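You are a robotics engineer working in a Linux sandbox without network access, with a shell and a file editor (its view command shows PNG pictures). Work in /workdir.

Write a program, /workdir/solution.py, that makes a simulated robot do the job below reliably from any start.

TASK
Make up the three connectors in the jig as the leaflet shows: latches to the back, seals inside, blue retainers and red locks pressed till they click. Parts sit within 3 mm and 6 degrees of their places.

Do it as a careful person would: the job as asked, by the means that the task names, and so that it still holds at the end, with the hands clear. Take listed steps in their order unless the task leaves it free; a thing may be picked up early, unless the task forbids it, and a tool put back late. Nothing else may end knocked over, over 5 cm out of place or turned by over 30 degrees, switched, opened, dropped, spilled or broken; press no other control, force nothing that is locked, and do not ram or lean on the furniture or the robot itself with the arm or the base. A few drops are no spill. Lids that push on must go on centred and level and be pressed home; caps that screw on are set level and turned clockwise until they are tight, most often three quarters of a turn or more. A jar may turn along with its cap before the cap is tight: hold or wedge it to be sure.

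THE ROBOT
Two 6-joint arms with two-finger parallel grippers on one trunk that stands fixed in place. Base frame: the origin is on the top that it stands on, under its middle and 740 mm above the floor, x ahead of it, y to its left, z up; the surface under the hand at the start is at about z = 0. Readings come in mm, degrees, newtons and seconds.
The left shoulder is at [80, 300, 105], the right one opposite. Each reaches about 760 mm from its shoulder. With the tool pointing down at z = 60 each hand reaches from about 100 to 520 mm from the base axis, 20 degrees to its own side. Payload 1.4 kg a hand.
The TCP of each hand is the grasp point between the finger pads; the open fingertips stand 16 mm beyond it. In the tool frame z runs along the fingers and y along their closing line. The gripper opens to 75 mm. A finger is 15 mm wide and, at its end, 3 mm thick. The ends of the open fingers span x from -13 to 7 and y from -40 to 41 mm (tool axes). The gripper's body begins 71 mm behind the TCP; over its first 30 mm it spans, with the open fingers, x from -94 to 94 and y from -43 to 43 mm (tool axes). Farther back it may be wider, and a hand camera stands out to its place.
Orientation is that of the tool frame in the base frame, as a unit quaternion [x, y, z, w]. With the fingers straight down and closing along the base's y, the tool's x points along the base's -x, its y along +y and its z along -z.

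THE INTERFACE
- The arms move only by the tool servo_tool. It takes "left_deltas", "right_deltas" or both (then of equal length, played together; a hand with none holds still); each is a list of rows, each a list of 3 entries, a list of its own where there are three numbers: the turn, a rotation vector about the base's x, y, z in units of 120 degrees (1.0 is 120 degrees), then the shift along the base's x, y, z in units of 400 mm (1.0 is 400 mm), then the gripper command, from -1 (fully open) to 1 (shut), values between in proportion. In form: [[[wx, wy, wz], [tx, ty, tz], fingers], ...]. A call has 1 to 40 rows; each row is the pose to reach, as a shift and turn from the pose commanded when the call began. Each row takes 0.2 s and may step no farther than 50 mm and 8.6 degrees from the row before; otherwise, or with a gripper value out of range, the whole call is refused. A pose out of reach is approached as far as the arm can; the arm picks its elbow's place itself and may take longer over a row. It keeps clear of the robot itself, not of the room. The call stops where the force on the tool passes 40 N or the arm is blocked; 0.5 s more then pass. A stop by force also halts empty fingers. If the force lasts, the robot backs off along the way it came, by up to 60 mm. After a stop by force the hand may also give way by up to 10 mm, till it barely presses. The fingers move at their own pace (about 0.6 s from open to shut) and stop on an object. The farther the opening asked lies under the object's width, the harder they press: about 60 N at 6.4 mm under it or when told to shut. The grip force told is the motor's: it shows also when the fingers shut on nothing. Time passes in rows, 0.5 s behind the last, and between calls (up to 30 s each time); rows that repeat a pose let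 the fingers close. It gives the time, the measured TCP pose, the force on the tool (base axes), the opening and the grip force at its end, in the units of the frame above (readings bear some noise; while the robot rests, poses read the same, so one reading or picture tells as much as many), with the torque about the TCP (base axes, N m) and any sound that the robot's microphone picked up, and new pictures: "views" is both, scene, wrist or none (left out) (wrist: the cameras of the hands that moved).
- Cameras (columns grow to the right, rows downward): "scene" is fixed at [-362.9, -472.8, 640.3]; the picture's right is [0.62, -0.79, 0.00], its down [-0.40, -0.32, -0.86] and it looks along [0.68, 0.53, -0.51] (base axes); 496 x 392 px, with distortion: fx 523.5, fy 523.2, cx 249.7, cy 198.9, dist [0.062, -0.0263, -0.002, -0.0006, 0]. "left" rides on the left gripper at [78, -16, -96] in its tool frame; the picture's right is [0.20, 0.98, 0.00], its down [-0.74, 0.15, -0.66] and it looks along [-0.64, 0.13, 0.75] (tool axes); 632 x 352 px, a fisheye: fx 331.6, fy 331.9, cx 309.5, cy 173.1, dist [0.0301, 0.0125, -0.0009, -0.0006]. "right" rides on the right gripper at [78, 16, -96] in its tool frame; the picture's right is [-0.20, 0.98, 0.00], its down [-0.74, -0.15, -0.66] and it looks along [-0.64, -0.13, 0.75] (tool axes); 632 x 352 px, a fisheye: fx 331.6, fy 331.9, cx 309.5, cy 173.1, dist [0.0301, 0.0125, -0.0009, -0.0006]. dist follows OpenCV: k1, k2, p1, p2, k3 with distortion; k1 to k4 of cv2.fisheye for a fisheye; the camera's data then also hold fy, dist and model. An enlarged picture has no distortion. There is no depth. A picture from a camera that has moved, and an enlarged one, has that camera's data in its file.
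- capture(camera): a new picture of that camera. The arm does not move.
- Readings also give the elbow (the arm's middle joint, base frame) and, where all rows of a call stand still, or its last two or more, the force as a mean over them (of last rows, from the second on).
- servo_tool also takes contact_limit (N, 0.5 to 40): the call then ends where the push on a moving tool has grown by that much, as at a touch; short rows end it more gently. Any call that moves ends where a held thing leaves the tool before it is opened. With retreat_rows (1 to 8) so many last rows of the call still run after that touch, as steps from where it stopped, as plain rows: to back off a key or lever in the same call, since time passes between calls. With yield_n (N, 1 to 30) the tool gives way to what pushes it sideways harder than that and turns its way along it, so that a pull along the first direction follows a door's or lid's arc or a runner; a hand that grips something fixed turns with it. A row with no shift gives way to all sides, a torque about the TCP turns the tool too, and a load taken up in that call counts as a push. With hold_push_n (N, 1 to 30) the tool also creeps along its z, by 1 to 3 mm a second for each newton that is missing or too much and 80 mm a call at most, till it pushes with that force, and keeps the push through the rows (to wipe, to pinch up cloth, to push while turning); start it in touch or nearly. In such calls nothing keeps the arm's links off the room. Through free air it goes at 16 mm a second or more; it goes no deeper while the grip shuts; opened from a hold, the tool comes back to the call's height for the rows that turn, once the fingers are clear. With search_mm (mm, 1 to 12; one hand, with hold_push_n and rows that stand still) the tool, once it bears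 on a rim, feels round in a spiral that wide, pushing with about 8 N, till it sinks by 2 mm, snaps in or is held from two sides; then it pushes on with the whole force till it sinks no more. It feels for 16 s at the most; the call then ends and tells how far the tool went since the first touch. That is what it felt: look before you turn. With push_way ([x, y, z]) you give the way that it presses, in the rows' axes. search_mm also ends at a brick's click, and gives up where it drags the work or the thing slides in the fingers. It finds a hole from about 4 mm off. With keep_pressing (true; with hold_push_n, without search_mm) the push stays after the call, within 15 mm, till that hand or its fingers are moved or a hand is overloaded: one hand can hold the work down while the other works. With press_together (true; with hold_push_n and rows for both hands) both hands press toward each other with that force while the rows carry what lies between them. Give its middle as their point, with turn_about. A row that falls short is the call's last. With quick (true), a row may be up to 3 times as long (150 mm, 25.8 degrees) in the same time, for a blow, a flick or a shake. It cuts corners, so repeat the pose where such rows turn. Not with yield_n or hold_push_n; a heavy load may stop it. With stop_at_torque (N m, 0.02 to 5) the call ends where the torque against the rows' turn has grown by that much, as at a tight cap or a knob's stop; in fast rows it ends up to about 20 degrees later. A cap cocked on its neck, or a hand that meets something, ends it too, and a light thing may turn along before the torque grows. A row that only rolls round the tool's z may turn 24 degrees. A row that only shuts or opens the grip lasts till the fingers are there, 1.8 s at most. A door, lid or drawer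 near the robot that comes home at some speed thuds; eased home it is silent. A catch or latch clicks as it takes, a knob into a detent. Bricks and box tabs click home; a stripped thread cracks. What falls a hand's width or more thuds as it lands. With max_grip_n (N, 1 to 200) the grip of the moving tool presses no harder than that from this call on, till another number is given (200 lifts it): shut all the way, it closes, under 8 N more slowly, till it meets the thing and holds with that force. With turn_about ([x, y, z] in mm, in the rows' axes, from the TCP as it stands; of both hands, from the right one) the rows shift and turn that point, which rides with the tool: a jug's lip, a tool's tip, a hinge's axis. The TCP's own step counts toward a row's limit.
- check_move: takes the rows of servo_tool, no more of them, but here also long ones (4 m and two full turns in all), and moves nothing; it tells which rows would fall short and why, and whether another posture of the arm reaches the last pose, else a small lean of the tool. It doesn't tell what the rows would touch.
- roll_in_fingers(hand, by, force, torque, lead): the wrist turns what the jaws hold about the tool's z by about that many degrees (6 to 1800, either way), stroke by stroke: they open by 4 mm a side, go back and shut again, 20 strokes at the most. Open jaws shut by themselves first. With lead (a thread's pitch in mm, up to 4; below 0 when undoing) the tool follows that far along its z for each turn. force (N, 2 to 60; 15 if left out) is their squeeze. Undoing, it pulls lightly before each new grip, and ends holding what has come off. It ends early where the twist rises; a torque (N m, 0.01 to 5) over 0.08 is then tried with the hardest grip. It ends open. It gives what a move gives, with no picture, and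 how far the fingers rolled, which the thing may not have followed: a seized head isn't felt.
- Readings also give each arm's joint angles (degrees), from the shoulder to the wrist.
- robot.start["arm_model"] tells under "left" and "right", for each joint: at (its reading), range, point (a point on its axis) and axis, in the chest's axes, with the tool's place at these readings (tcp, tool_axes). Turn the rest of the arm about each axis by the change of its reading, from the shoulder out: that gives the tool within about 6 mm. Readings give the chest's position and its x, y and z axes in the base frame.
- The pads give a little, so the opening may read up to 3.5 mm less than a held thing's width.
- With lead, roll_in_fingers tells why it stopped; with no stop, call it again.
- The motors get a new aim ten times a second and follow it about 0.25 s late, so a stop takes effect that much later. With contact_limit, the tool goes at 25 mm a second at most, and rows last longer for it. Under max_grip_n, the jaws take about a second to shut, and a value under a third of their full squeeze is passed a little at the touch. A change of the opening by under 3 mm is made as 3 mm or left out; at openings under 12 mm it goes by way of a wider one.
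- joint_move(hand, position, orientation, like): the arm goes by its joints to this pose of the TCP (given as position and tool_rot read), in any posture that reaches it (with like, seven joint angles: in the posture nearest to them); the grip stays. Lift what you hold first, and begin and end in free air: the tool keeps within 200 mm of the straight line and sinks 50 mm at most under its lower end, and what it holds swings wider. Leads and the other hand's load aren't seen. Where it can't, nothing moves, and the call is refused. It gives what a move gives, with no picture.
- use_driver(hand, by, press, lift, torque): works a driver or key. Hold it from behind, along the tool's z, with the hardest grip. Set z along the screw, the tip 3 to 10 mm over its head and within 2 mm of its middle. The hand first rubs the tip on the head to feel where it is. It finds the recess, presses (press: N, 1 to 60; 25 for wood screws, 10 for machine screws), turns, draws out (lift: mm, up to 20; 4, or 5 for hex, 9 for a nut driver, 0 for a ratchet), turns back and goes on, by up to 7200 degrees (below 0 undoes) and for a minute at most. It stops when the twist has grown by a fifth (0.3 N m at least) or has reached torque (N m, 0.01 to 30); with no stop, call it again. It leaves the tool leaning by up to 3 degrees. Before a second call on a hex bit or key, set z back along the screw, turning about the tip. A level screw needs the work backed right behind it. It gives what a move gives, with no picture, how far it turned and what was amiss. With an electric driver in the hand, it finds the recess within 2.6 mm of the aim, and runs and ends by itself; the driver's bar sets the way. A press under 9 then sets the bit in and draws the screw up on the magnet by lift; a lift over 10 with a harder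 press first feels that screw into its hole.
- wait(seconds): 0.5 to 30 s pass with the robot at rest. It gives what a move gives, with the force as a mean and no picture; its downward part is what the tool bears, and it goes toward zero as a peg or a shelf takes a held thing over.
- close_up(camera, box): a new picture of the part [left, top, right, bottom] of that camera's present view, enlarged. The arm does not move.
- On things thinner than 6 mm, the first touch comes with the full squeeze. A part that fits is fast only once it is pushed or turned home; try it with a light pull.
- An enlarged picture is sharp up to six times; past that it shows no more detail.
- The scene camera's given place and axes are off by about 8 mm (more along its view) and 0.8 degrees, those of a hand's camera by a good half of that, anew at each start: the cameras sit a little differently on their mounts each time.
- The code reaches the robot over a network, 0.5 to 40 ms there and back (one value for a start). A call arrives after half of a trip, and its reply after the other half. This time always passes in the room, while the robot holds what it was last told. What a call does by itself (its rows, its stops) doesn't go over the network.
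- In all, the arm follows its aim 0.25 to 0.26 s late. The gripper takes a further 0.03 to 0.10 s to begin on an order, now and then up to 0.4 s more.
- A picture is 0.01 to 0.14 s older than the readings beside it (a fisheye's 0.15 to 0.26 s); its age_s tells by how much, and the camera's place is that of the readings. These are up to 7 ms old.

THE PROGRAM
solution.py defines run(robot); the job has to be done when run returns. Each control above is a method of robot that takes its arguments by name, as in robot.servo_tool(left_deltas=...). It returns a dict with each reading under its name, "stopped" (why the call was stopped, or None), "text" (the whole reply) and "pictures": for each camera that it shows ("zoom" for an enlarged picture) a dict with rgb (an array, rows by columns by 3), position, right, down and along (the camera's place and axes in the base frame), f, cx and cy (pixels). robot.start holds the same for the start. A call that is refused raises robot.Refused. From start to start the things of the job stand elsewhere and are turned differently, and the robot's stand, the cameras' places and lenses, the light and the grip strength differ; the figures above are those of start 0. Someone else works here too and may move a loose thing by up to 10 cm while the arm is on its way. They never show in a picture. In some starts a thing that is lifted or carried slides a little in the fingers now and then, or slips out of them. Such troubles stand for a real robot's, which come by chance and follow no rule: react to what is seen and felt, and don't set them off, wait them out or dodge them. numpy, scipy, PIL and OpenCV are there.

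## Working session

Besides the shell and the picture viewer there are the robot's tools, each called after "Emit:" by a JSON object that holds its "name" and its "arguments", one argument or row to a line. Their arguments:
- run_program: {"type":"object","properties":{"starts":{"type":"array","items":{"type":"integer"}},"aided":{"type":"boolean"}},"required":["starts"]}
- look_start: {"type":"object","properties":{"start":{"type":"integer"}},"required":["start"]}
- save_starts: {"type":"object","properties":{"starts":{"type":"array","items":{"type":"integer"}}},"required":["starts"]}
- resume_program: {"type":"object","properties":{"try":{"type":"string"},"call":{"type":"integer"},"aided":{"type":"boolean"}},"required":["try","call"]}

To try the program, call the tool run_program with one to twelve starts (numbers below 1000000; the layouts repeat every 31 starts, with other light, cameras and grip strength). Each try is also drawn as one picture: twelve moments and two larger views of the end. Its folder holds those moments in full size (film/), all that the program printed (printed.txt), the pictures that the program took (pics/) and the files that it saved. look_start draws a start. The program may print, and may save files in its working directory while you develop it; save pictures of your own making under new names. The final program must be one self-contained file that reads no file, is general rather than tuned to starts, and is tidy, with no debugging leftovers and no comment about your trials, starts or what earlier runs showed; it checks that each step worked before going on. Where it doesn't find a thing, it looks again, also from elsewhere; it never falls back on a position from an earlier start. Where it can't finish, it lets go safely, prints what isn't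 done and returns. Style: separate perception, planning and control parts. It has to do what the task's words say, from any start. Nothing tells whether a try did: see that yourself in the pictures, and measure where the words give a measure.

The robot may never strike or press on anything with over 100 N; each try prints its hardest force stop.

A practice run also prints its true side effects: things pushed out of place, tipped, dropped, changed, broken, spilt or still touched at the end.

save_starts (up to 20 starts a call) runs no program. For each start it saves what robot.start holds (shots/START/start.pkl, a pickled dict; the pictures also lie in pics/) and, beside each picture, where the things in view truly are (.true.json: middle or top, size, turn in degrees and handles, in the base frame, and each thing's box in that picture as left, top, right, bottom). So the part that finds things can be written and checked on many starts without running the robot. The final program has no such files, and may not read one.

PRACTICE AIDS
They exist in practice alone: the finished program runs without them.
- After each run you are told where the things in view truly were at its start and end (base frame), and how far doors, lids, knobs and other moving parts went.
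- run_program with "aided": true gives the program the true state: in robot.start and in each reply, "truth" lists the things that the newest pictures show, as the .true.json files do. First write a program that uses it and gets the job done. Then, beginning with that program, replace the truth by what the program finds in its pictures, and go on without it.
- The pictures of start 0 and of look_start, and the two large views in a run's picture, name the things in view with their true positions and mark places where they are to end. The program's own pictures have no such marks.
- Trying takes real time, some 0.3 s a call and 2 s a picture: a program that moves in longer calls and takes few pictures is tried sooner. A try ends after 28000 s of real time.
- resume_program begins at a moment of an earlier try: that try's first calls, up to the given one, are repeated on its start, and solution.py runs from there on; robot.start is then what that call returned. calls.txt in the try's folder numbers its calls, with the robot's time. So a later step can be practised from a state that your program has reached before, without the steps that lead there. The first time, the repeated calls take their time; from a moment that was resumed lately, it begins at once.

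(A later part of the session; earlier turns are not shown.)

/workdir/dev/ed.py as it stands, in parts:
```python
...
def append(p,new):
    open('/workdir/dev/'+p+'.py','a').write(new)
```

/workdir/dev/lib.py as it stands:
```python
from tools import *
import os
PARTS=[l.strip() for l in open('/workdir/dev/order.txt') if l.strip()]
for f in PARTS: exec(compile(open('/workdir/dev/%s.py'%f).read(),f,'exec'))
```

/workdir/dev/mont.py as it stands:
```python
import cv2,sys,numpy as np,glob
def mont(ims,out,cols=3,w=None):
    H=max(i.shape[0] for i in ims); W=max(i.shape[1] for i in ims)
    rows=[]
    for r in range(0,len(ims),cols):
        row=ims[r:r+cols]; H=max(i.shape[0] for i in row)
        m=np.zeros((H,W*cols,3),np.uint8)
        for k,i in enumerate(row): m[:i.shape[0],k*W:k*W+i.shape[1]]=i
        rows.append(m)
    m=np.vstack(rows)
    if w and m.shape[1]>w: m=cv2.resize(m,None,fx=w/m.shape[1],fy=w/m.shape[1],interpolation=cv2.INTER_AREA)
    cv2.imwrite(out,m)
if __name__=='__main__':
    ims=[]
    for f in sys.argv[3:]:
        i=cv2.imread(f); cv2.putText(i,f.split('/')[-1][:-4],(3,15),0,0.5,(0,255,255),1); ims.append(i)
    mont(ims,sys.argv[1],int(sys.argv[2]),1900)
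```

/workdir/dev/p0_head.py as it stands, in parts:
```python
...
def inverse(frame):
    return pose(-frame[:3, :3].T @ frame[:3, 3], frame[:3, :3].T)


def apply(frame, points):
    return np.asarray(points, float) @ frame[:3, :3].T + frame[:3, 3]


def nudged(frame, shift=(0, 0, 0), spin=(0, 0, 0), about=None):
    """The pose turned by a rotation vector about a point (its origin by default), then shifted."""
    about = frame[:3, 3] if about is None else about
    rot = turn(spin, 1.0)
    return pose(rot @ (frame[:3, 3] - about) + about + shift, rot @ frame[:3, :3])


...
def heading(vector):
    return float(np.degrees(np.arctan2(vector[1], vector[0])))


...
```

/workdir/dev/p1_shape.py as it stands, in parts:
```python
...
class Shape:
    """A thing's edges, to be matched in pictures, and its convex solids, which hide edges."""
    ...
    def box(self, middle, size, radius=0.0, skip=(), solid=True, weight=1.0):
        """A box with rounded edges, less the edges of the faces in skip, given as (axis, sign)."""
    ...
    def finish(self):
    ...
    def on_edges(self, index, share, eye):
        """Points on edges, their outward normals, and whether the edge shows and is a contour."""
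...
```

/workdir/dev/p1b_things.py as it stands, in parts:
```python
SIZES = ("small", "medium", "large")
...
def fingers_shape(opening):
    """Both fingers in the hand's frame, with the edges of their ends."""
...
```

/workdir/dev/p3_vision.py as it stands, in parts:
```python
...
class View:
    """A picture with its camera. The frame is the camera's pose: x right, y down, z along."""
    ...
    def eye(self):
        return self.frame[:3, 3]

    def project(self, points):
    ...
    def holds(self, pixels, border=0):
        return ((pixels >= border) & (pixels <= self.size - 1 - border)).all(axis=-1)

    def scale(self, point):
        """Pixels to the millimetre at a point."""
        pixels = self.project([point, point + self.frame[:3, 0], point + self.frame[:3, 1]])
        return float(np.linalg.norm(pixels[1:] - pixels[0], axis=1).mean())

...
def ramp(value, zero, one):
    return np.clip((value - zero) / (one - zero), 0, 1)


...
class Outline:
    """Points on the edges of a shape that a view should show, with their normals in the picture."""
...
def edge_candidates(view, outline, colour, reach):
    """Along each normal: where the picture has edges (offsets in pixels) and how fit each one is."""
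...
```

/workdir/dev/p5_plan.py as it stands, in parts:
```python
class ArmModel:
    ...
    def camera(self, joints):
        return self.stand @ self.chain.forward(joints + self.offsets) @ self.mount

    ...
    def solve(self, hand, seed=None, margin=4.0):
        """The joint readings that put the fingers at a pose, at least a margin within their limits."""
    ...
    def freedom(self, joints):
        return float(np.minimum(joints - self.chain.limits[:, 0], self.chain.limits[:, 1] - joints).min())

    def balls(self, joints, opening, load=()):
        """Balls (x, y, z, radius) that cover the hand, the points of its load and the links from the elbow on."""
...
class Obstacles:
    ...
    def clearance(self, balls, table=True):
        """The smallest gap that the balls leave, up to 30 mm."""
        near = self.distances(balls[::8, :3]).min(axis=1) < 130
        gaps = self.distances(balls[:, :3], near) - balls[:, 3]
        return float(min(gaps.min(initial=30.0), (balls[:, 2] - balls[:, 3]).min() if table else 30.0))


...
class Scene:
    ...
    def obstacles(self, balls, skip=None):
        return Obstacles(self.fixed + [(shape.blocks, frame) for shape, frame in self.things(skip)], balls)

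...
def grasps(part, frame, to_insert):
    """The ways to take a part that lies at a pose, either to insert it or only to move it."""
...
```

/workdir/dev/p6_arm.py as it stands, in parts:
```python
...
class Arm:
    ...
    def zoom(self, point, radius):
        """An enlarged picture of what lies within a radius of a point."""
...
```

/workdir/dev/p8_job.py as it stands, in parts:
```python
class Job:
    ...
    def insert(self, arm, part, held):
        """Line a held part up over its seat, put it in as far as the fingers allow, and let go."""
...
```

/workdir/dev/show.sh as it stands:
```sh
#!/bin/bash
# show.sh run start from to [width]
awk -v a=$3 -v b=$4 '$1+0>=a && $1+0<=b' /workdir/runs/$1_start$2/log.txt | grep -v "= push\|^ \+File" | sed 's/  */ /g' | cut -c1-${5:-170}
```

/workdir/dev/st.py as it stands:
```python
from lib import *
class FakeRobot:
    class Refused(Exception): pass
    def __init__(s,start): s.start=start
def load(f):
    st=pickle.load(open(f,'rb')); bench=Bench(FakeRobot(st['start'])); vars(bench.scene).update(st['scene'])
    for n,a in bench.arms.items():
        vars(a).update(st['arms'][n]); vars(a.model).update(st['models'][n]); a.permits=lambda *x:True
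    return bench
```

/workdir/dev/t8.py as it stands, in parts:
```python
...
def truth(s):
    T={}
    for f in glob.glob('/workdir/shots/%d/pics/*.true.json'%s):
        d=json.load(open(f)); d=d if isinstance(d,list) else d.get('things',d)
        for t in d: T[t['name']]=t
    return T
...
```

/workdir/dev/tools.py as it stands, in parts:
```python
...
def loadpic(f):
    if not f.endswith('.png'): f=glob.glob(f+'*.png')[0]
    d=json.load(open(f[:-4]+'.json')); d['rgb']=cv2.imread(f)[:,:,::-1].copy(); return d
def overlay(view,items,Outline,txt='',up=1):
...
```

View /workdir/tmp/m.png

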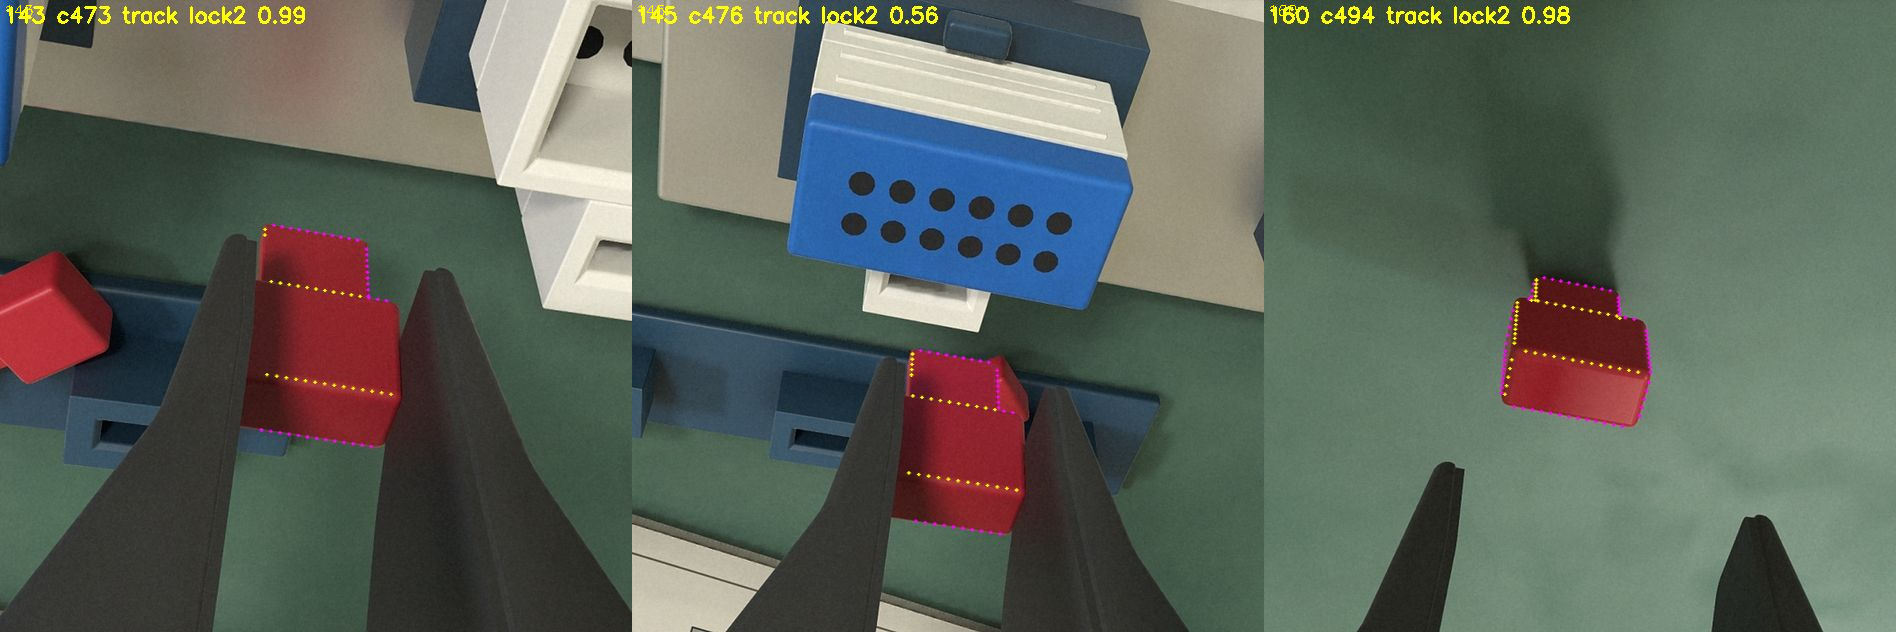

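```bash
cd /workdir; cat dev/tools.py | head -50; python dev/mont.py tmp/m.png 3 runs/021_start2/ov/301.jpg runs/021_start2/ov/302.jpg runs/021_start2/ov/300.jpg; python - <<'E'
import sys; sys.path.insert(0,'dev')
from t8 import *
for s in (0,2,6,7,9,12):
    T=truth(s); print(s,[(n,t.get('centre') or t.get('top'),t.get('size'),t.get('yaw')) for n,t in T.items() if n.split()[0] not in SIZES])
E
```

```text
import json,cv2,numpy as np,pickle,sys,glob,time
sys.path.insert(0,'/workdir/dev')
from mont import mont
np.set_printoptions(precision=2, suppress=True, linewidth=200)
def loadpic(f):
    if not f.endswith('.png'): f=glob.glob(f+'*.png')[0]
    d=json.load(open(f[:-4]+'.json')); d['rgb']=cv2.imread(f)[:,:,::-1].copy(); return d
def overlay(view,items,Outline,txt='',up=1):
    im=view.rgb[:,:,::-1].astype(np.uint8).copy()
    if up!=1: im=cv2.resize(im,None,fx=up,fy=up,interpolation=cv2.INTER_CUBIC)
    for shape,frame in items:
        o=Outline(view,shape,frame,6.0/up)
        for p,r in zip(o.pixels,o.rim):
            cv2.circle(im,tuple(np.round(((p+.5)*up-.5)*8).astype(int)),7,(255,0,255) if r else (0,255,255),-1,cv2.LINE_AA,3)
    cv2.putText(im,txt,(3,15),0,0.5,(0,255,255),1)
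    return im
0 [('brake hub', [308.0, -375.0, 9.0], [42.0, 42.0, 18.0], -180.0), ('leaflet', [567.0, 173.0, 133.0], [420.0, 193.0, 265.0], -91.0), ('yellow wire reel', [315.0, -458.0, 23.0], [56.0, 56.0, 46.0], 180.0), ('blue wire reel', [226.0, -375.0, 23.0], [56.0, 56.0, 46.0], -180.0)]
2 [('brake hub', [308.0, -375.0, 9.0], [42.0, 42.0, 18.0], -180.0), ('leaflet', [555.0, 187.0, 133.0], [420.0, 193.0, 265.0], -104.0), ('yellow wire reel', [315.0, -458.0, 23.0], [56.0, 56.0, 46.0], 180.0), ('blue wire reel', [226.0, -375.0, 23.0], [56.0, 56.0, 46.0], -180.0)]
6 [('leaflet', [453.0, -70.0, 133.0], [420.0, 193.0, 265.0], -140.0)]
7 [('leaflet', [492.0, 306.0, 133.0], [420.0, 193.0, 265.0], -95.0), ('brake hub', [308.0, -175.0, 9.0], [42.0, 42.0, 18.0], -180.0), ('yellow wire reel', [315.0, -258.0, 23.0], [56.0, 56.0, 46.0], 180.0), ('wire guide', [368.0, -458.0, 30.0], [20.0, 11.0, 53.0], -90.0)]
9 [('brake hub', [371.0, -462.0, 9.0], [42.0, 42.0, 18.0], -180.0), ('yellow wire reel', [315.0, -408.0, 23.0], [56.0, 56.0, 46.0], 180.0), ('blue wire reel', [226.0, -325.0, 23.0], [56.0, 56.0, 46.0], -180.0)]
12 [('brake hub', [308.0, -175.0, 9.0], [42.0, 42.0, 18.0], -180.0), ('yellow wire reel', [315.0, -258.0, 23.0], [56.0, 56.0, 46.0], 180.0)]
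```

View /workdir/tmp/m.png

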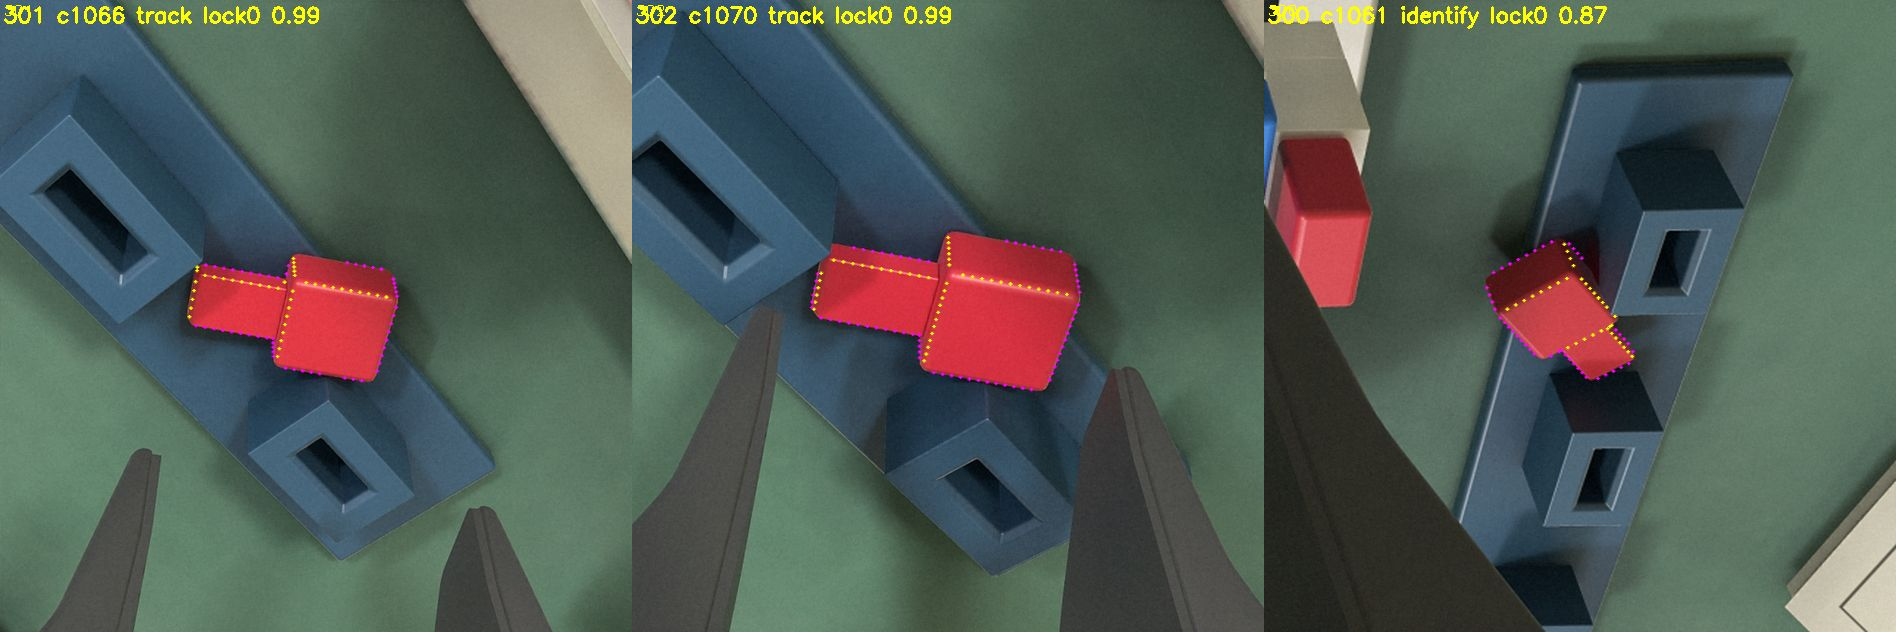

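```bash
cd /workdir; sed -n '1,3p' runs/021_start6/calls.txt | cut -c1-300; grep -n "check_move" runs/021_start6/calls.txt | tail -5 | cut -c1-400; dev/show.sh 021 6 500 520 200 | head -40; ls runs/021_start6/*.pkl; cat dev/cal2.py | head -60
```

```text
1 0.8 s joint_move
2 2.7 s servo_tool
3 4.6 s servo_tool
548:548 706.4 s check_move
552:552 708.5 s check_move
554:554 709.8 s check_move
555:555 709.9 s check_move
559:559 712.0 s check_move
 500 673.7 # press 10 [ 0.17 0.36 -0.04]
 501 674.9 ! servo_tool None ['heard: snap'] ['heard']
 501 674.9 # press 14 [-0.48 -0.07 -1.15]
 503 677.3 > let_go left
 504 678.6 = set_fingers F [0.25, 0.64, 0.63] w 37.1 0.1
 505 680.5 = slide [-0.78 0.26 -2.13] [0.34 0.61 0. ] F [1.0, 0.4, -2.7] w 37.1 0.1
 505 680.5 > make_fast left (retainer, 0)
 505 680.5 > gap_to_seat left (retainer, 0)
 506 680.5 ov135 track housing0 Fit(0.94/75 <[267.6 184.6 12.1] yaw-134.6 z[-0.01 -0. 1. ]>)
 506 680.5 # gap 0.97 73.72
 506 680.5 < gap_to_seat 1.13
 506 680.5 truth ([286.0, 180.0, 50.0], -135.0, 0) ([291.0, 175.0, 31.0], -135.0, 0)
 506 680.5 STATE 506
 506 680.5 > install (lock, 1)
 506 680.5 > fetch (lock, 1) Counter
 506 680.5 > survey ((lock, 1))
 508 680.5 # TROUBLE there is no way to fetch the medium lock
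 508 680.5 > recover
 509 682.7 = slide [-1.32 0.06 -1.25] [0.52 0.33 0.12] F [-0.4, 1.6, -2.5] w 37.1 0.1
 510 684.2 = set_fingers F [1.24, 0.1, -1.67] w 49.9 0.1
 510 684.2 > fetch (lock, 1) Counter
 510 684.2 > survey ((lock, 1))
 516 690.2 ov136 identify lock1 Fit(1.00/55 <[72.9 8.1 3.9] yaw35.7 z[ 0.58 -0.81 -0.01]>)
 517 690.2 # TROUBLE there is no way to fetch the medium lock
 517 690.2 > recover
 518 692.4 = set_fingers F [-0.11, -2.74, 2.02] w 49.9 0.0
 518 692.4 > fetch (lock, 1) Counter
 518 692.4 > survey ((lock, 1))
runs/021_start6/state_115.pkl
runs/021_start6/state_145.pkl
runs/021_start6/state_171.pkl
runs/021_start6/state_197.pkl
runs/021_start6/state_223.pkl
runs/021_start6/state_279.pkl
runs/021_start6/state_349.pkl
runs/021_start6/state_371.pkl
runs/021_start6/state_404.pkl
runs/021_start6/state_465.pkl
runs/021_start6/state_506.pkl
from tools import *
import os
for f in ('p0_head','p1_shape','p3_vision','shapes_cal'): exec(open('/workdir/dev/%s.py'%f).read())
if os.path.exists('tmp/par.json'): PAR.update(json.load(open('tmp/par.json')))
from scipy.optimize import least_squares
def calibrate(items,names,spans=(20,14,10,8,6,4,3,3),build=BUILD):
    # items: (kind,i,view,frame)
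    frames=[it[3] for it in items]
    for span in spans:
        sets=[]
        for (kind,i,v,_),fr in zip(items,frames):
            sh=build[kind](i,PAR); o=Outline(v,sh,fr,5.0); sets.append((o,*edge_candidates(v,o,sh.colour,span)))
        for sigma in np.geomspace(span/2,max(span/6,.7),4):
            n=len(names); N=n+6*len(items); H=np.zeros((N,N)); g=np.zeros(N)
            shapes={}
            def S(kind,i,k):
                if (kind,i,k) not in shapes:
                    p=dict(PAR)
                    if k is not None: p[names[k]]+=0.01
                    shapes[kind,i,k]=build[kind](i,p)
                return shapes[kind,i,k]
            sc=[]
            for j,((kind,i,v,_),fr,(o,off,fit)) in enumerate(zip(items,frames,sets)):
                eye=apply(inverse(fr),v.eye)
                def res(sh,fr): return ((v.project(apply(fr,sh.on_edges(o.index,o.share,eye)[0]))-o.pixels)*o.normal).sum(1)
                sh=S(kind,i,None); r0=res(sh,fr); J=np.zeros((len(r0),N))
                for k in range(n): J[:,k]=(res(S(kind,i,k),fr)-r0)/.01
                for k in range(6):
                    e=np.zeros(6); e[k]=.01; J[:,n+6*j+k]=(res(sh,nudged(fr,e[:3],e[3:]))-r0)/.01
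                gaps=off-r0[:,None]; odds=fit*np.exp(-.5*(gaps/sigma)**2); t=odds.sum(1); gap=(odds*gaps).sum(1)/(t+1e-9); w=o.weight*t/(t+.15)/sigma**2
                H+=J.T@(J*w[:,None]); g+=J.T@(w*gap)
                near=(fit*np.exp(-.5*(gaps/1.5)**2)).max(1); sc.append((o.weight*ramp(near,.05,.3)).sum()/o.weight.sum())
            H+=np.diag(np.r_[np.ones(n)*1.0,np.ones(N-n)*0.02])
            d=np.linalg.solve(H,g)
            for k in range(n): PAR[names[k]]=round(PAR[names[k]]+d[k],3)
            frames=[nudged(fr,d[n+6*j:n+6*j+3],d[n+6*j+3:n+6*j+6]) for j,fr in enumerate(frames)]
    sd=np.sqrt(np.diag(np.linalg.inv(H)))
    print(' '.join('%s=%.2f(%.2f)'%(k,PAR[k],s) for k,s in zip(names,sd))); print(np.array(sc))
    return frames
if __name__=='__main__':
    D=pickle.load(open('tmp/cal1.pkl','rb')); ims=[]
    for kind,pre,fixed in (('housing','h_',('h_W','h_sy')),('seal','s_',('s_W',)),('retainer','r_',('r_W',)),('lock','l_',('l_L',)),('nest','n_',('n_x0','n_x2','n_y'))):
        if len(sys.argv)>1 and kind not in sys.argv[1:]: continue
        items=[(k,i,View(loadpic(f)),fr) for k,i,f,fr in D if k==kind]
        fr=calibrate(items,[k for k in PAR if k.startswith(pre) and k not in fixed])
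        for (k,i,v,_),f in zip(items,fr):
            print(k,i,apply(f,BUILD[k](i,PAR).middle),f[:3,1 if kind=='lock' else 2][:2]*57.3); ims.append(overlay(v,[(BUILD[k](i,PAR),f)],Outline))
    json.dump(PAR,open('tmp/par.json','w')); pickle.dump(ims,open('tmp/ims.pkl','wb'))
```

```bash
cd /workdir; cat > dev/t9.py <<'E'
from st import *
b=load('/workdir/runs/021_start6/state_506.pkl'); part=('lock',1); sc=b.scene
print(sc.parts[part][:3,3],sc.jig[:3,3],[a.model.stand[:3,3] for a in b.arms.values()], b.arms['left'].model.offsets, b.arms['left'].chain.limits)
for name,a in b.arms.items():
  ob=b.obstacles(a,part)
  for i,g in enumerate(grasps(part,sc.parts[part],False)):
    if g.opening-g.width<10: continue
    hand=sc.parts[part]@g.frame; out=[]
    for h in (0,14,42):
        j=a.model.solve(nudged(hand,h*Z),margin=-50)
        out.append(None if j is None else (round(a.model.freedom(j)),round(ob.clearance(a.model.balls(j,g.opening),False))))
    if out[0] and out[0][0]>0: print(name,i,'camdir %.0f'%heading(hand[:3,0]),hand[:3,2],out)
E
python dev/t9.py; ls runs/021_start6/film
```

```text
[74.7   8.73  3.82] [215.26 131.3   12.  ] [array([  0.48,   1.21, -11.6 ]), array([0., 0., 0.])] [-0.01  0.37 -0.28  4.97  1.48 -2.81] [[-148.  173.]
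 [ -88.  118.]
 [   2.  175.]
 [ -88.   88.]
 [   2.  178.]
 [-118.  118.]]
left 0 camdir 126 [-0.01  0.01 -1.  ] [(37, -12), (34, -12), (28, -8)]
left 1 camdir 126 [-0.11  0.15 -0.98] [(26, -15), (24, -15), (18, -1)]
left 2 camdir 126 [ 0.09 -0.14 -0.99] [(47, -15), (43, -15), (37, -15)]
left 3 camdir 126 [-0.21  0.28 -0.94] [(16, -2), (13, -2), (7, 13)]
left 4 camdir 126 [ 0.19 -0.27 -0.94] [(53, -25), (54, -14), (47, -14)]
left 5 camdir 126 [-0.33  0.45 -0.83] [(1, 9), (-1, 16), (-7, 29)]
left 6 camdir 126 [ 0.31 -0.44 -0.84] [(41, -30), (43, -19), (47, -8)]
left 28 camdir 36 [-0.01  0.01 -1.  ] [(38, -34), (35, -23), (29, -25)]
left 29 camdir 36 [ 0.13  0.11 -0.99] [(32, -42), (29, -31), (23, -27)]
left 30 camdir 36 [-0.15 -0.1  -0.98] [(44, -24), (41, -24), (34, -25)]
left 31 camdir 36 [ 0.27  0.21 -0.94] [(25, -43), (22, -40), (16, -28)]
left 32 camdir 36 [-0.28 -0.2  -0.94] [(49, -21), (46, -26), (39, -14)]
left 33 camdir 36 [ 0.43  0.32 -0.84] [(14, -44), (12, -44), (6, -34)]
left 34 camdir 36 [-0.45 -0.32 -0.84] [(49, -25), (51, -12), (45, 2)]
left 42 camdir -144 [-0.01  0.01 -1.  ] [(2, -23), (2, -23), (2, -16)]
left 43 camdir -144 [-0.15 -0.1  -0.98] [(7, -29), (7, -29), (7, -6)]
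left 45 camdir -144 [-0.28 -0.2  -0.94] [(12, -11), (12, -10), (12, 9)]
left 47 camdir -144 [-0.45 -0.32 -0.84] [(19, -18), (19, -17), (19, -4)]
right 14 camdir -54 [-0.01  0.01 -1.  ] [(35, -24), (32, -20), (26, -13)]
right 15 camdir -54 [ 0.09 -0.14 -0.99] [(27, -30), (24, -27), (18, -16)]
right 16 camdir -54 [-0.11  0.15 -0.98] [(44, -20), (40, -14), (34, -11)]
right 17 camdir -54 [ 0.19 -0.27 -0.94] [(17, -30), (15, -30), (9, -17)]
right 18 camdir -54 [-0.21  0.28 -0.94] [(49, -14), (49, -14), (42, -10)]
right 19 camdir -54 [ 0.31 -0.44 -0.84] [(5, -32), (2, -30), (-3, -23)]
right 20 camdir -54 [-0.33  0.45 -0.83] [(39, 0), (41, 1), (46, 4)]
right 31 camdir 36 [ 0.27  0.21 -0.94] [(4, -48), (4, -48), (4, -48)]
right 33 camdir 36 [ 0.43  0.32 -0.84] [(10, -44), (10, -44), (10, -34)]
right 42 camdir -144 [-0.01  0.01 -1.  ] [(35, -23), (32, -23), (26, -16)]
right 43 camdir -144 [-0.15 -0.1  -0.98] [(27, -29), (25, -29), (19, -6)]
right 44 camdir -144 [ 0.13  0.11 -0.99] [(43, -25), (39, -25), (33, -25)]
right 45 camdir -144 [-0.28 -0.2  -0.94] [(19, -11), (16, -10), (11, 9)]
right 46 camdir -144 [ 0.27  0.21 -0.94] [(50, -28), (46, -26), (40, -26)]
right 47 camdir -144 [-0.45 -0.32 -0.84] [(7, -18), (5, -17), (-1, -4)]
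right 48 camdir -144 [ 0.43  0.32 -0.84] [(43, -33), (45, -27), (48, -19)]
00_0s.png
01_24s.png
02_68s.png
03_92s.png
04_131s.png
05_166s.png
06_231s.png
07_290s.png
08_398s.png
09_496s.png
10_650s.png
11_713s.png
```

```bash
cd /workdir; cat > dev/rack.py <<'E'
from st import *
def view_in_jig(b,f,name='left'):
    a=b.arms[name]; v=View(loadpic(f),gains=a.gains); t=v.frame@inverse(a.model.given_mount)
    j=a.model.solve(a.model.stand@t@a.model.mount@inverse(a.model.camera_on_hand),margin=-90); j=a.chain.solve(t,j)
    v.frame=inverse(b.scene.jig)@a.model.camera(j); v.hand=inverse(b.scene.jig)@a.model.hand(j); return v
if __name__=='__main__':
    b=load('/workdir/runs/021_start2/state_1014.pkl')
    fs=sorted(glob.glob('/workdir/runs/021_start2/pics/*zoom.png'),key=lambda f:int(f.split('/')[-1].split('_')[0]))
    out=[]
    for f in fs:
        try: v=view_in_jig(b,f)
        except Exception as e: continue
        p=v.project([[45,84,0],[95,84,0],[145,84,0]]); n=v.holds(p,20).sum()
        if n: out.append((f.split('/')[-1][:-9],int(n),v.eye.round().astype(int).tolist()))
    print(out)
E
python dev/rack.py
```

```text
[('033', 3, [-208, -18, 201]), ('047', 3, [44, -178, 148]), ('052', 2, [3, -40, 256]), ('058', 1, [-25, 90, 193]), ('064', 1, [80, -30, 222]), ('069', 3, [-77, -152, 209]), ('074', 3, [-96, 48, 241]), ('080', 1, [13, 59, 219]), ('118', 2, [-170, -36, 230]), ('126', 2, [-97, -40, 229]), ('229', 1, [21, -83, 164]), ('286', 2, [111, -83, 171]), ('289', 2, [111, -83, 154]), ('317', 2, [102, -86, 172]), ('320', 2, [104, -85, 153]), ('325', 2, [106, -80, 157]), ('337', 1, [106, -80, 182]), ('427', 1, [52, -70, 120]), ('520', 1, [53, -54, 134]), ('523', 2, [105, -79, 178]), ('553', 2, [106, -62, 183]), ('558', 2, [107, -59, 165]), ('564', 2, [107, -56, 167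]), ('567', 2, [107, -57, 166]), ('572', 2, [107, -58, 193]), ('587', 2, [107, -64, 191]), ('600', 1, [22, -81, 173]), ('602', 1, [25, -81, 154]), ('681', 1, [23, -76, 175]), ('683', 1, [22, -76, 159]), ('688', 1, [23, -78, 158]), ('691', 1, [23, -78, 157]), ('799', 2, [22, -308, 234]), ('879', 2, [23, -309, 227]), ('1025', 1, [53, -52, 137]), ('1053', 1, [21, -61, 185]), ('1056', 1, [21, -60, 168]), ('1088', 2, [-98, -41, 229]), ('1103', 2, [-96, -39, 228]), ('1117', 2, [-99, -41, 228]), ('1122', 2, [-168, -37, 231]), ('1127', 2, [134, 31, 145]), ('1131', 2, [135, 29, 109]), ('1137', 2, [136, 25, 109]), ('1144', 2, [136, 25, 108]), ('1164', 2, [-99, -41, 231]), ('1169', 2, [-168, -35, 229]), ('1174', 2, [138, 22, 131]), ('1178', 2, [144, 16, 94]), ('1185', 2, [144, 15, 93]), ('1192', 2, [144, 14, 92]), ('1212', 2, [-100, -41, 231]), ('1217', 2, [-170, -35, 228]), ('1222', 2, [138, 22, 131]), ('1226', 2, [145, 17, 86]), ('1231', 2, [144, 16, 83]), ('1238', 2, [146, 15, 94])]
numpy/linalg/_linalg.py:2431: RuntimeWarning: invalid value encountered in det
  r = _umath_linalg.det(a, signature=signature)
```

```bash
cd /workdir; cat > dev/rack2.py <<'E'
from rack import *
P=dict(x0=21,x1=168,y0=68,y1=100,hb=4,yc=84,d=14,h=22,c0=45,c1=95,c2=145,w0=26,w1=24,w2=22)
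def build(p):
    s=Shape('slate'); s.box(((p['x0']+p['x1'])/2,(p['y0']+p['y1'])/2,p['hb']/2-12),(p['x1']-p['x0'],p['y1']-p['y0'],p['hb']),0.3)
    for i in range(3): s.box((p['c%d'%i],p['yc'],(p['h']+p['hb'])/2-12),(p['w%d'%i],p['d'],p['h']-p['hb']),0.2,skip=((2,-1),))
    for r in s.rows: r[14]=False
    return s.finish()
b=load('/workdir/runs/021_start2/state_1014.pkl')
V=[view_in_jig(b,'/workdir/runs/021_start2/pics/%s_zoom.png'%n) for n in ('1122','1127','1131','520','523','058','080','064')]
if __name__=='__main__':
    if len(sys.argv)>1: P.update(json.loads(sys.argv[1]))
    mont([overlay(v,[(build(P),np.eye(4))],Outline) for v in V[:6]],'/workdir/tmp/m.png',3)
E
python dev/rack2.py
```

```text
(no output)
```

View /workdir/tmp/m.png

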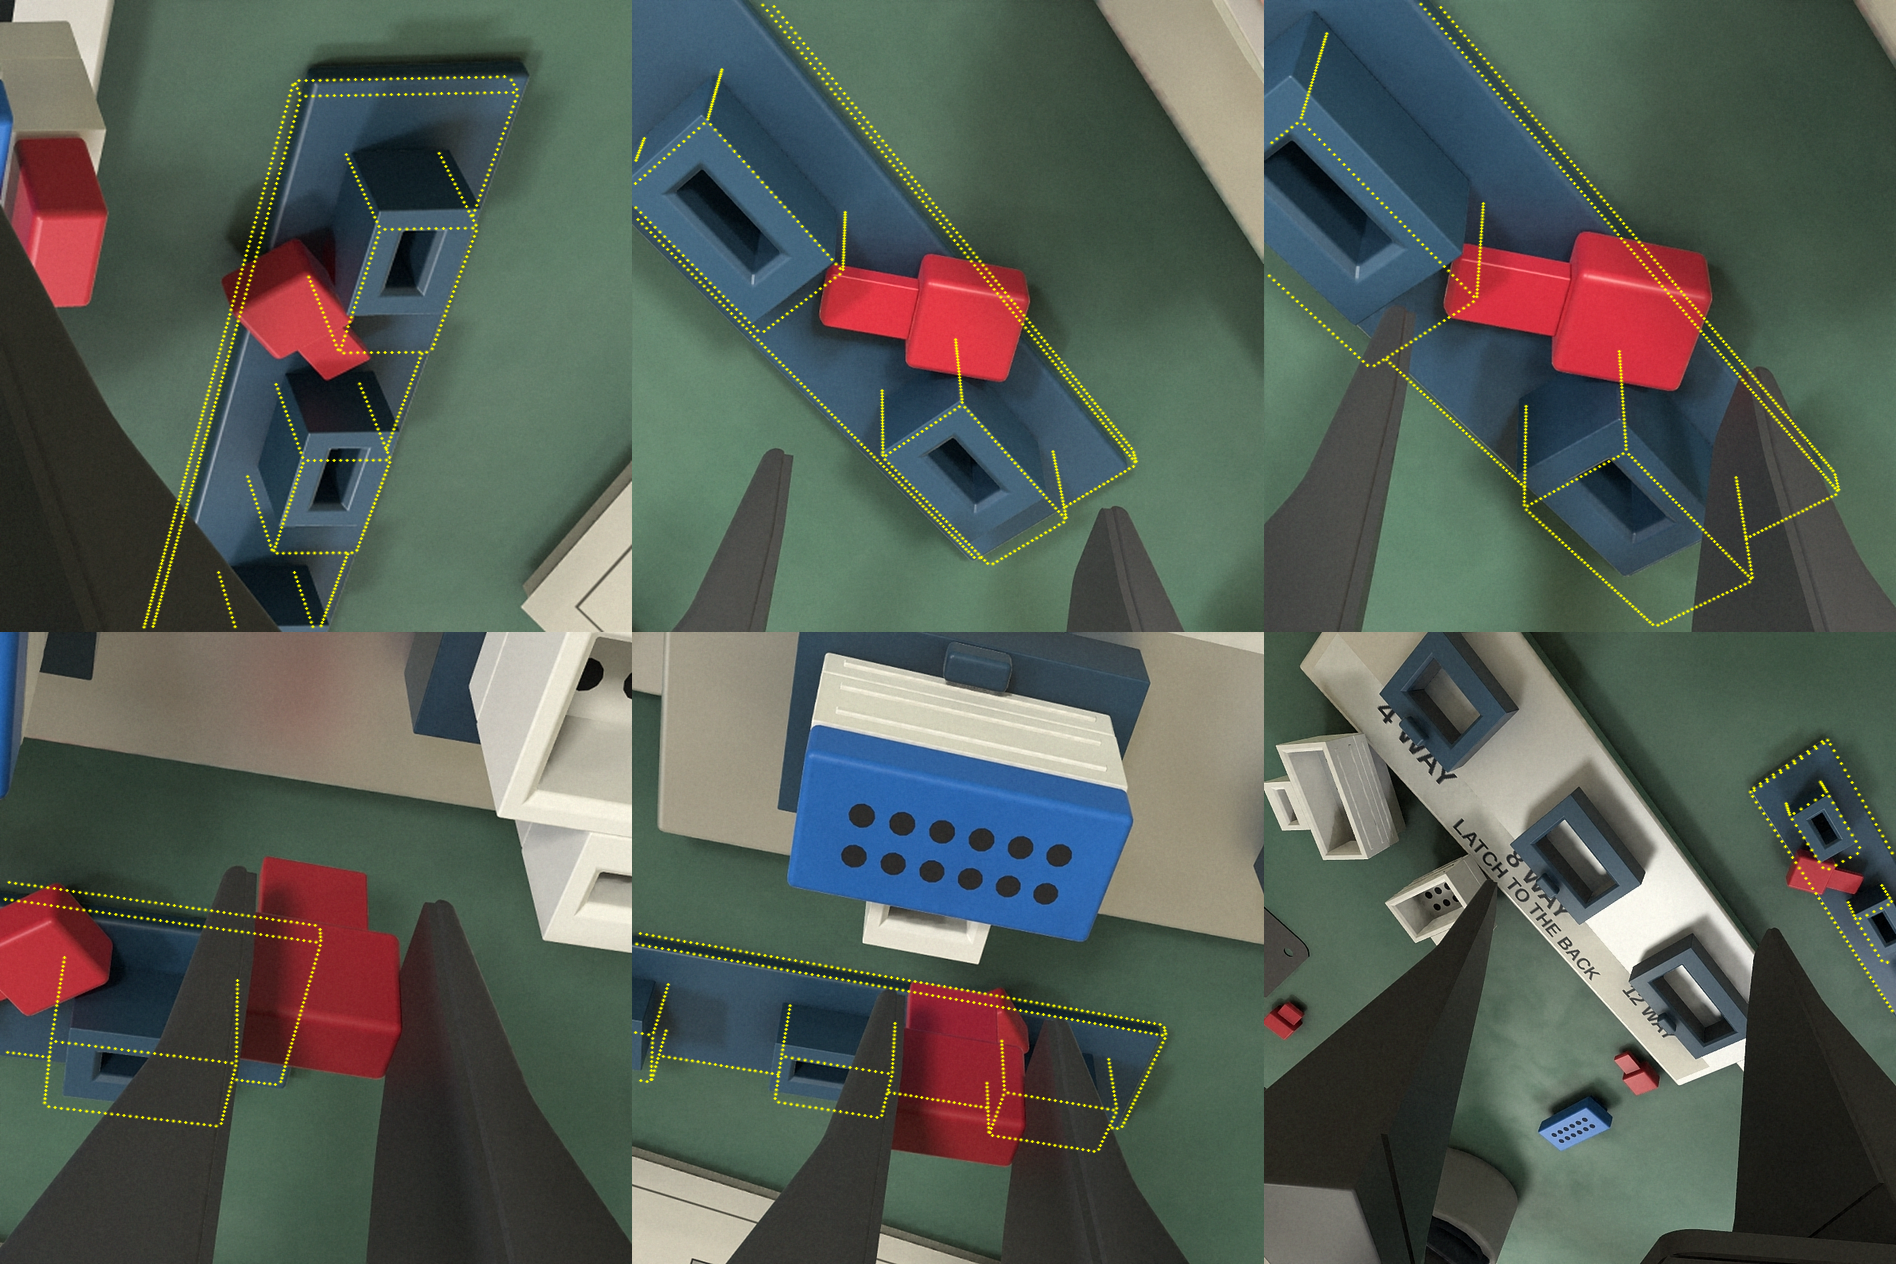

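```bash
cd /workdir; cat > dev/rack3.py <<'E'
from rack2 import *
P.update(h=17,w0=20,w1=23,w2=25,d=14,yc=85)
names=list(P); frames=[np.eye(4) for v in V]
for v in V: v.blockers=[(fingers_shape(35),v.hand,3.0)]
for span in (20,14,10,8,6,4,3,3):
    sh=build(P); sets=[]
    for v,fr in zip(V,frames):
        o=Outline(v,sh,fr,5.0); sets.append((o,*edge_candidates(v,o,'slate',span)))
    for sigma in np.geomspace(span/2,max(span/6,.7),4):
        n=len(names); N=n+3*len(V); H=np.zeros((N,N)); g=np.zeros(N); sh=build(P); S=[build({**P,k:P[k]+.01}) for k in names]; sc=[]
        for j,(v,fr,(o,off,fit)) in enumerate(zip(V,frames,sets)):
            eye=apply(inverse(fr),v.eye)
            def res(sh,fr): return ((v.project(apply(fr,sh.on_edges(o.index,o.share,eye)[0]))-o.pixels)*o.normal).sum(1)
            r0=res(sh,fr); J=np.zeros((len(r0),N))
            for k in range(n): J[:,k]=(res(S[k],fr)-r0)/.01
            for k in range(3): J[:,n+3*j+k]=(res(sh,nudged(fr,np.eye(3)[k]*.01))-r0)/.01
            gaps=off-r0[:,None]; odds=fit*np.exp(-.5*(gaps/sigma)**2); t=odds.sum(1); gap=(odds*gaps).sum(1)/(t+1e-9); w=.1*t/(t+.15)/sigma**2
            H+=J.T@(J*w[:,None]); g+=J.T@(w*gap); g[n+3*j:n+3*j+3]-=2*fr[:3,3]
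            sc.append(ramp((fit*np.exp(-.5*(gaps/1.5)**2)).max(1),.05,.3).mean())
        H+=np.diag(np.r_[np.ones(n)*.5,np.ones(N-n)*2]); d=np.linalg.solve(H,g)
        for k in range(n): P[names[k]]+=d[k]
        frames=[nudged(fr,d[n+3*j:n+3*j+3]) for j,fr in enumerate(frames)]
print({k:round(float(x),1) for k,x in P.items()},np.array(sc),[f[:3,3].round(1) for f in frames])
mont([overlay(v,[(build(P),f)],Outline) for v,f in list(zip(V,frames))[:3]],'/workdir/tmp/m.png',3)
E
python dev/rack3.py
```

```text
{'x0': 20.3, 'x1': 168.0, 'y0': 68.9, 'y1': 100.4, 'hb': 3.3, 'yc': 84.7, 'd': 14.7, 'h': 17.7, 'c0': 45.1, 'c1': 94.8, 'c2': 148.3, 'w0': 21.9, 'w1': 23.9, 'w2': 23.3} [0.91 0.9  0.88 0.26 0.61 0.96 0.94 0.93] [array([-1.5,  1.3, -0.4]), array([ 0.2,  1. , -0.3]), array([ 2.1,  0. , -1.5]), array([-0.8, -1. , -0.8]), array([ 0.3, -0.4,  0.3]), array([ 0.3, -0.8, -0.3]), array([-0.5, -0.6, -0.2]), array([-0.1,  0.5,  0.2])]
```

View /workdir/tmp/m.png

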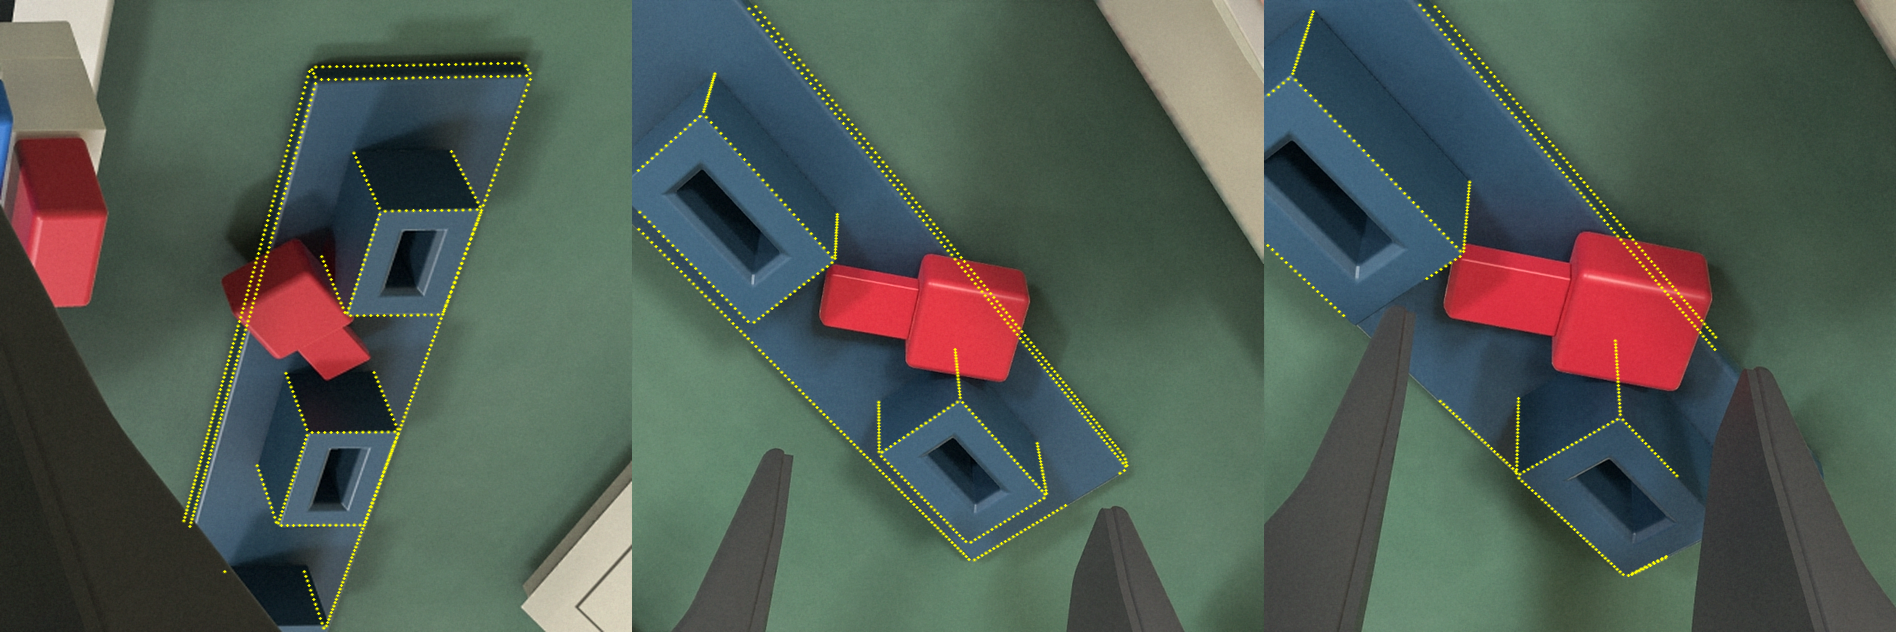

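```bash
cd /workdir; cat > dev/ear.py <<'E'
from rack import *
import warnings; warnings.simplefilter('ignore')
b=load(sorted(glob.glob('/workdir/runs/021_start3/state_*.pkl'))[0]); ims=[]
s=Shape('slate'); s.box((5,0,-7.5),(306,24,9),0.2); s.finish()
fs=sorted(glob.glob('/workdir/runs/021_start3/pics/*zoom.png'),key=lambda f:int(f.split('/')[-1].split('_')[0]))
out=[]
for f in fs:
    try: v=view_in_jig(b,f)
    except Exception as e: continue
    for x in (-140,150):
        p=v.project([[x,0,-8]])
        if v.holds(p,60).all(): out.append((v.scale(np.array([x,0,-8.])),f,x))
out.sort(reverse=True); print([(round(a,1),f[-14:],x) for a,f,x in out[:12]])
for a,f,x in out[:3]+[o for o in out if o[2]==150][:3]: ims.append(overlay(view_in_jig(b,f),[(s,np.eye(4))],Outline))
mont(ims,'/workdir/tmp/m.png',3)
E
python dev/ear.py
```

```text
[(6.1, 's/124_zoom.png', -140), (4.6, 's/203_zoom.png', 150), (4.6, 's/197_zoom.png', 150), (2.0, 's/040_zoom.png', -140), (1.8, 's/072_zoom.png', -140), (1.8, 's/067_zoom.png', 150), (1.7, 's/063_zoom.png', 150), (1.7, 's/047_zoom.png', -140), (1.6, 's/052_zoom.png', -140), (1.5, 's/058_zoom.png', 150), (1.5, 's/076_zoom.png', -140), (1.4, 's/033_zoom.png', 150)]
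```

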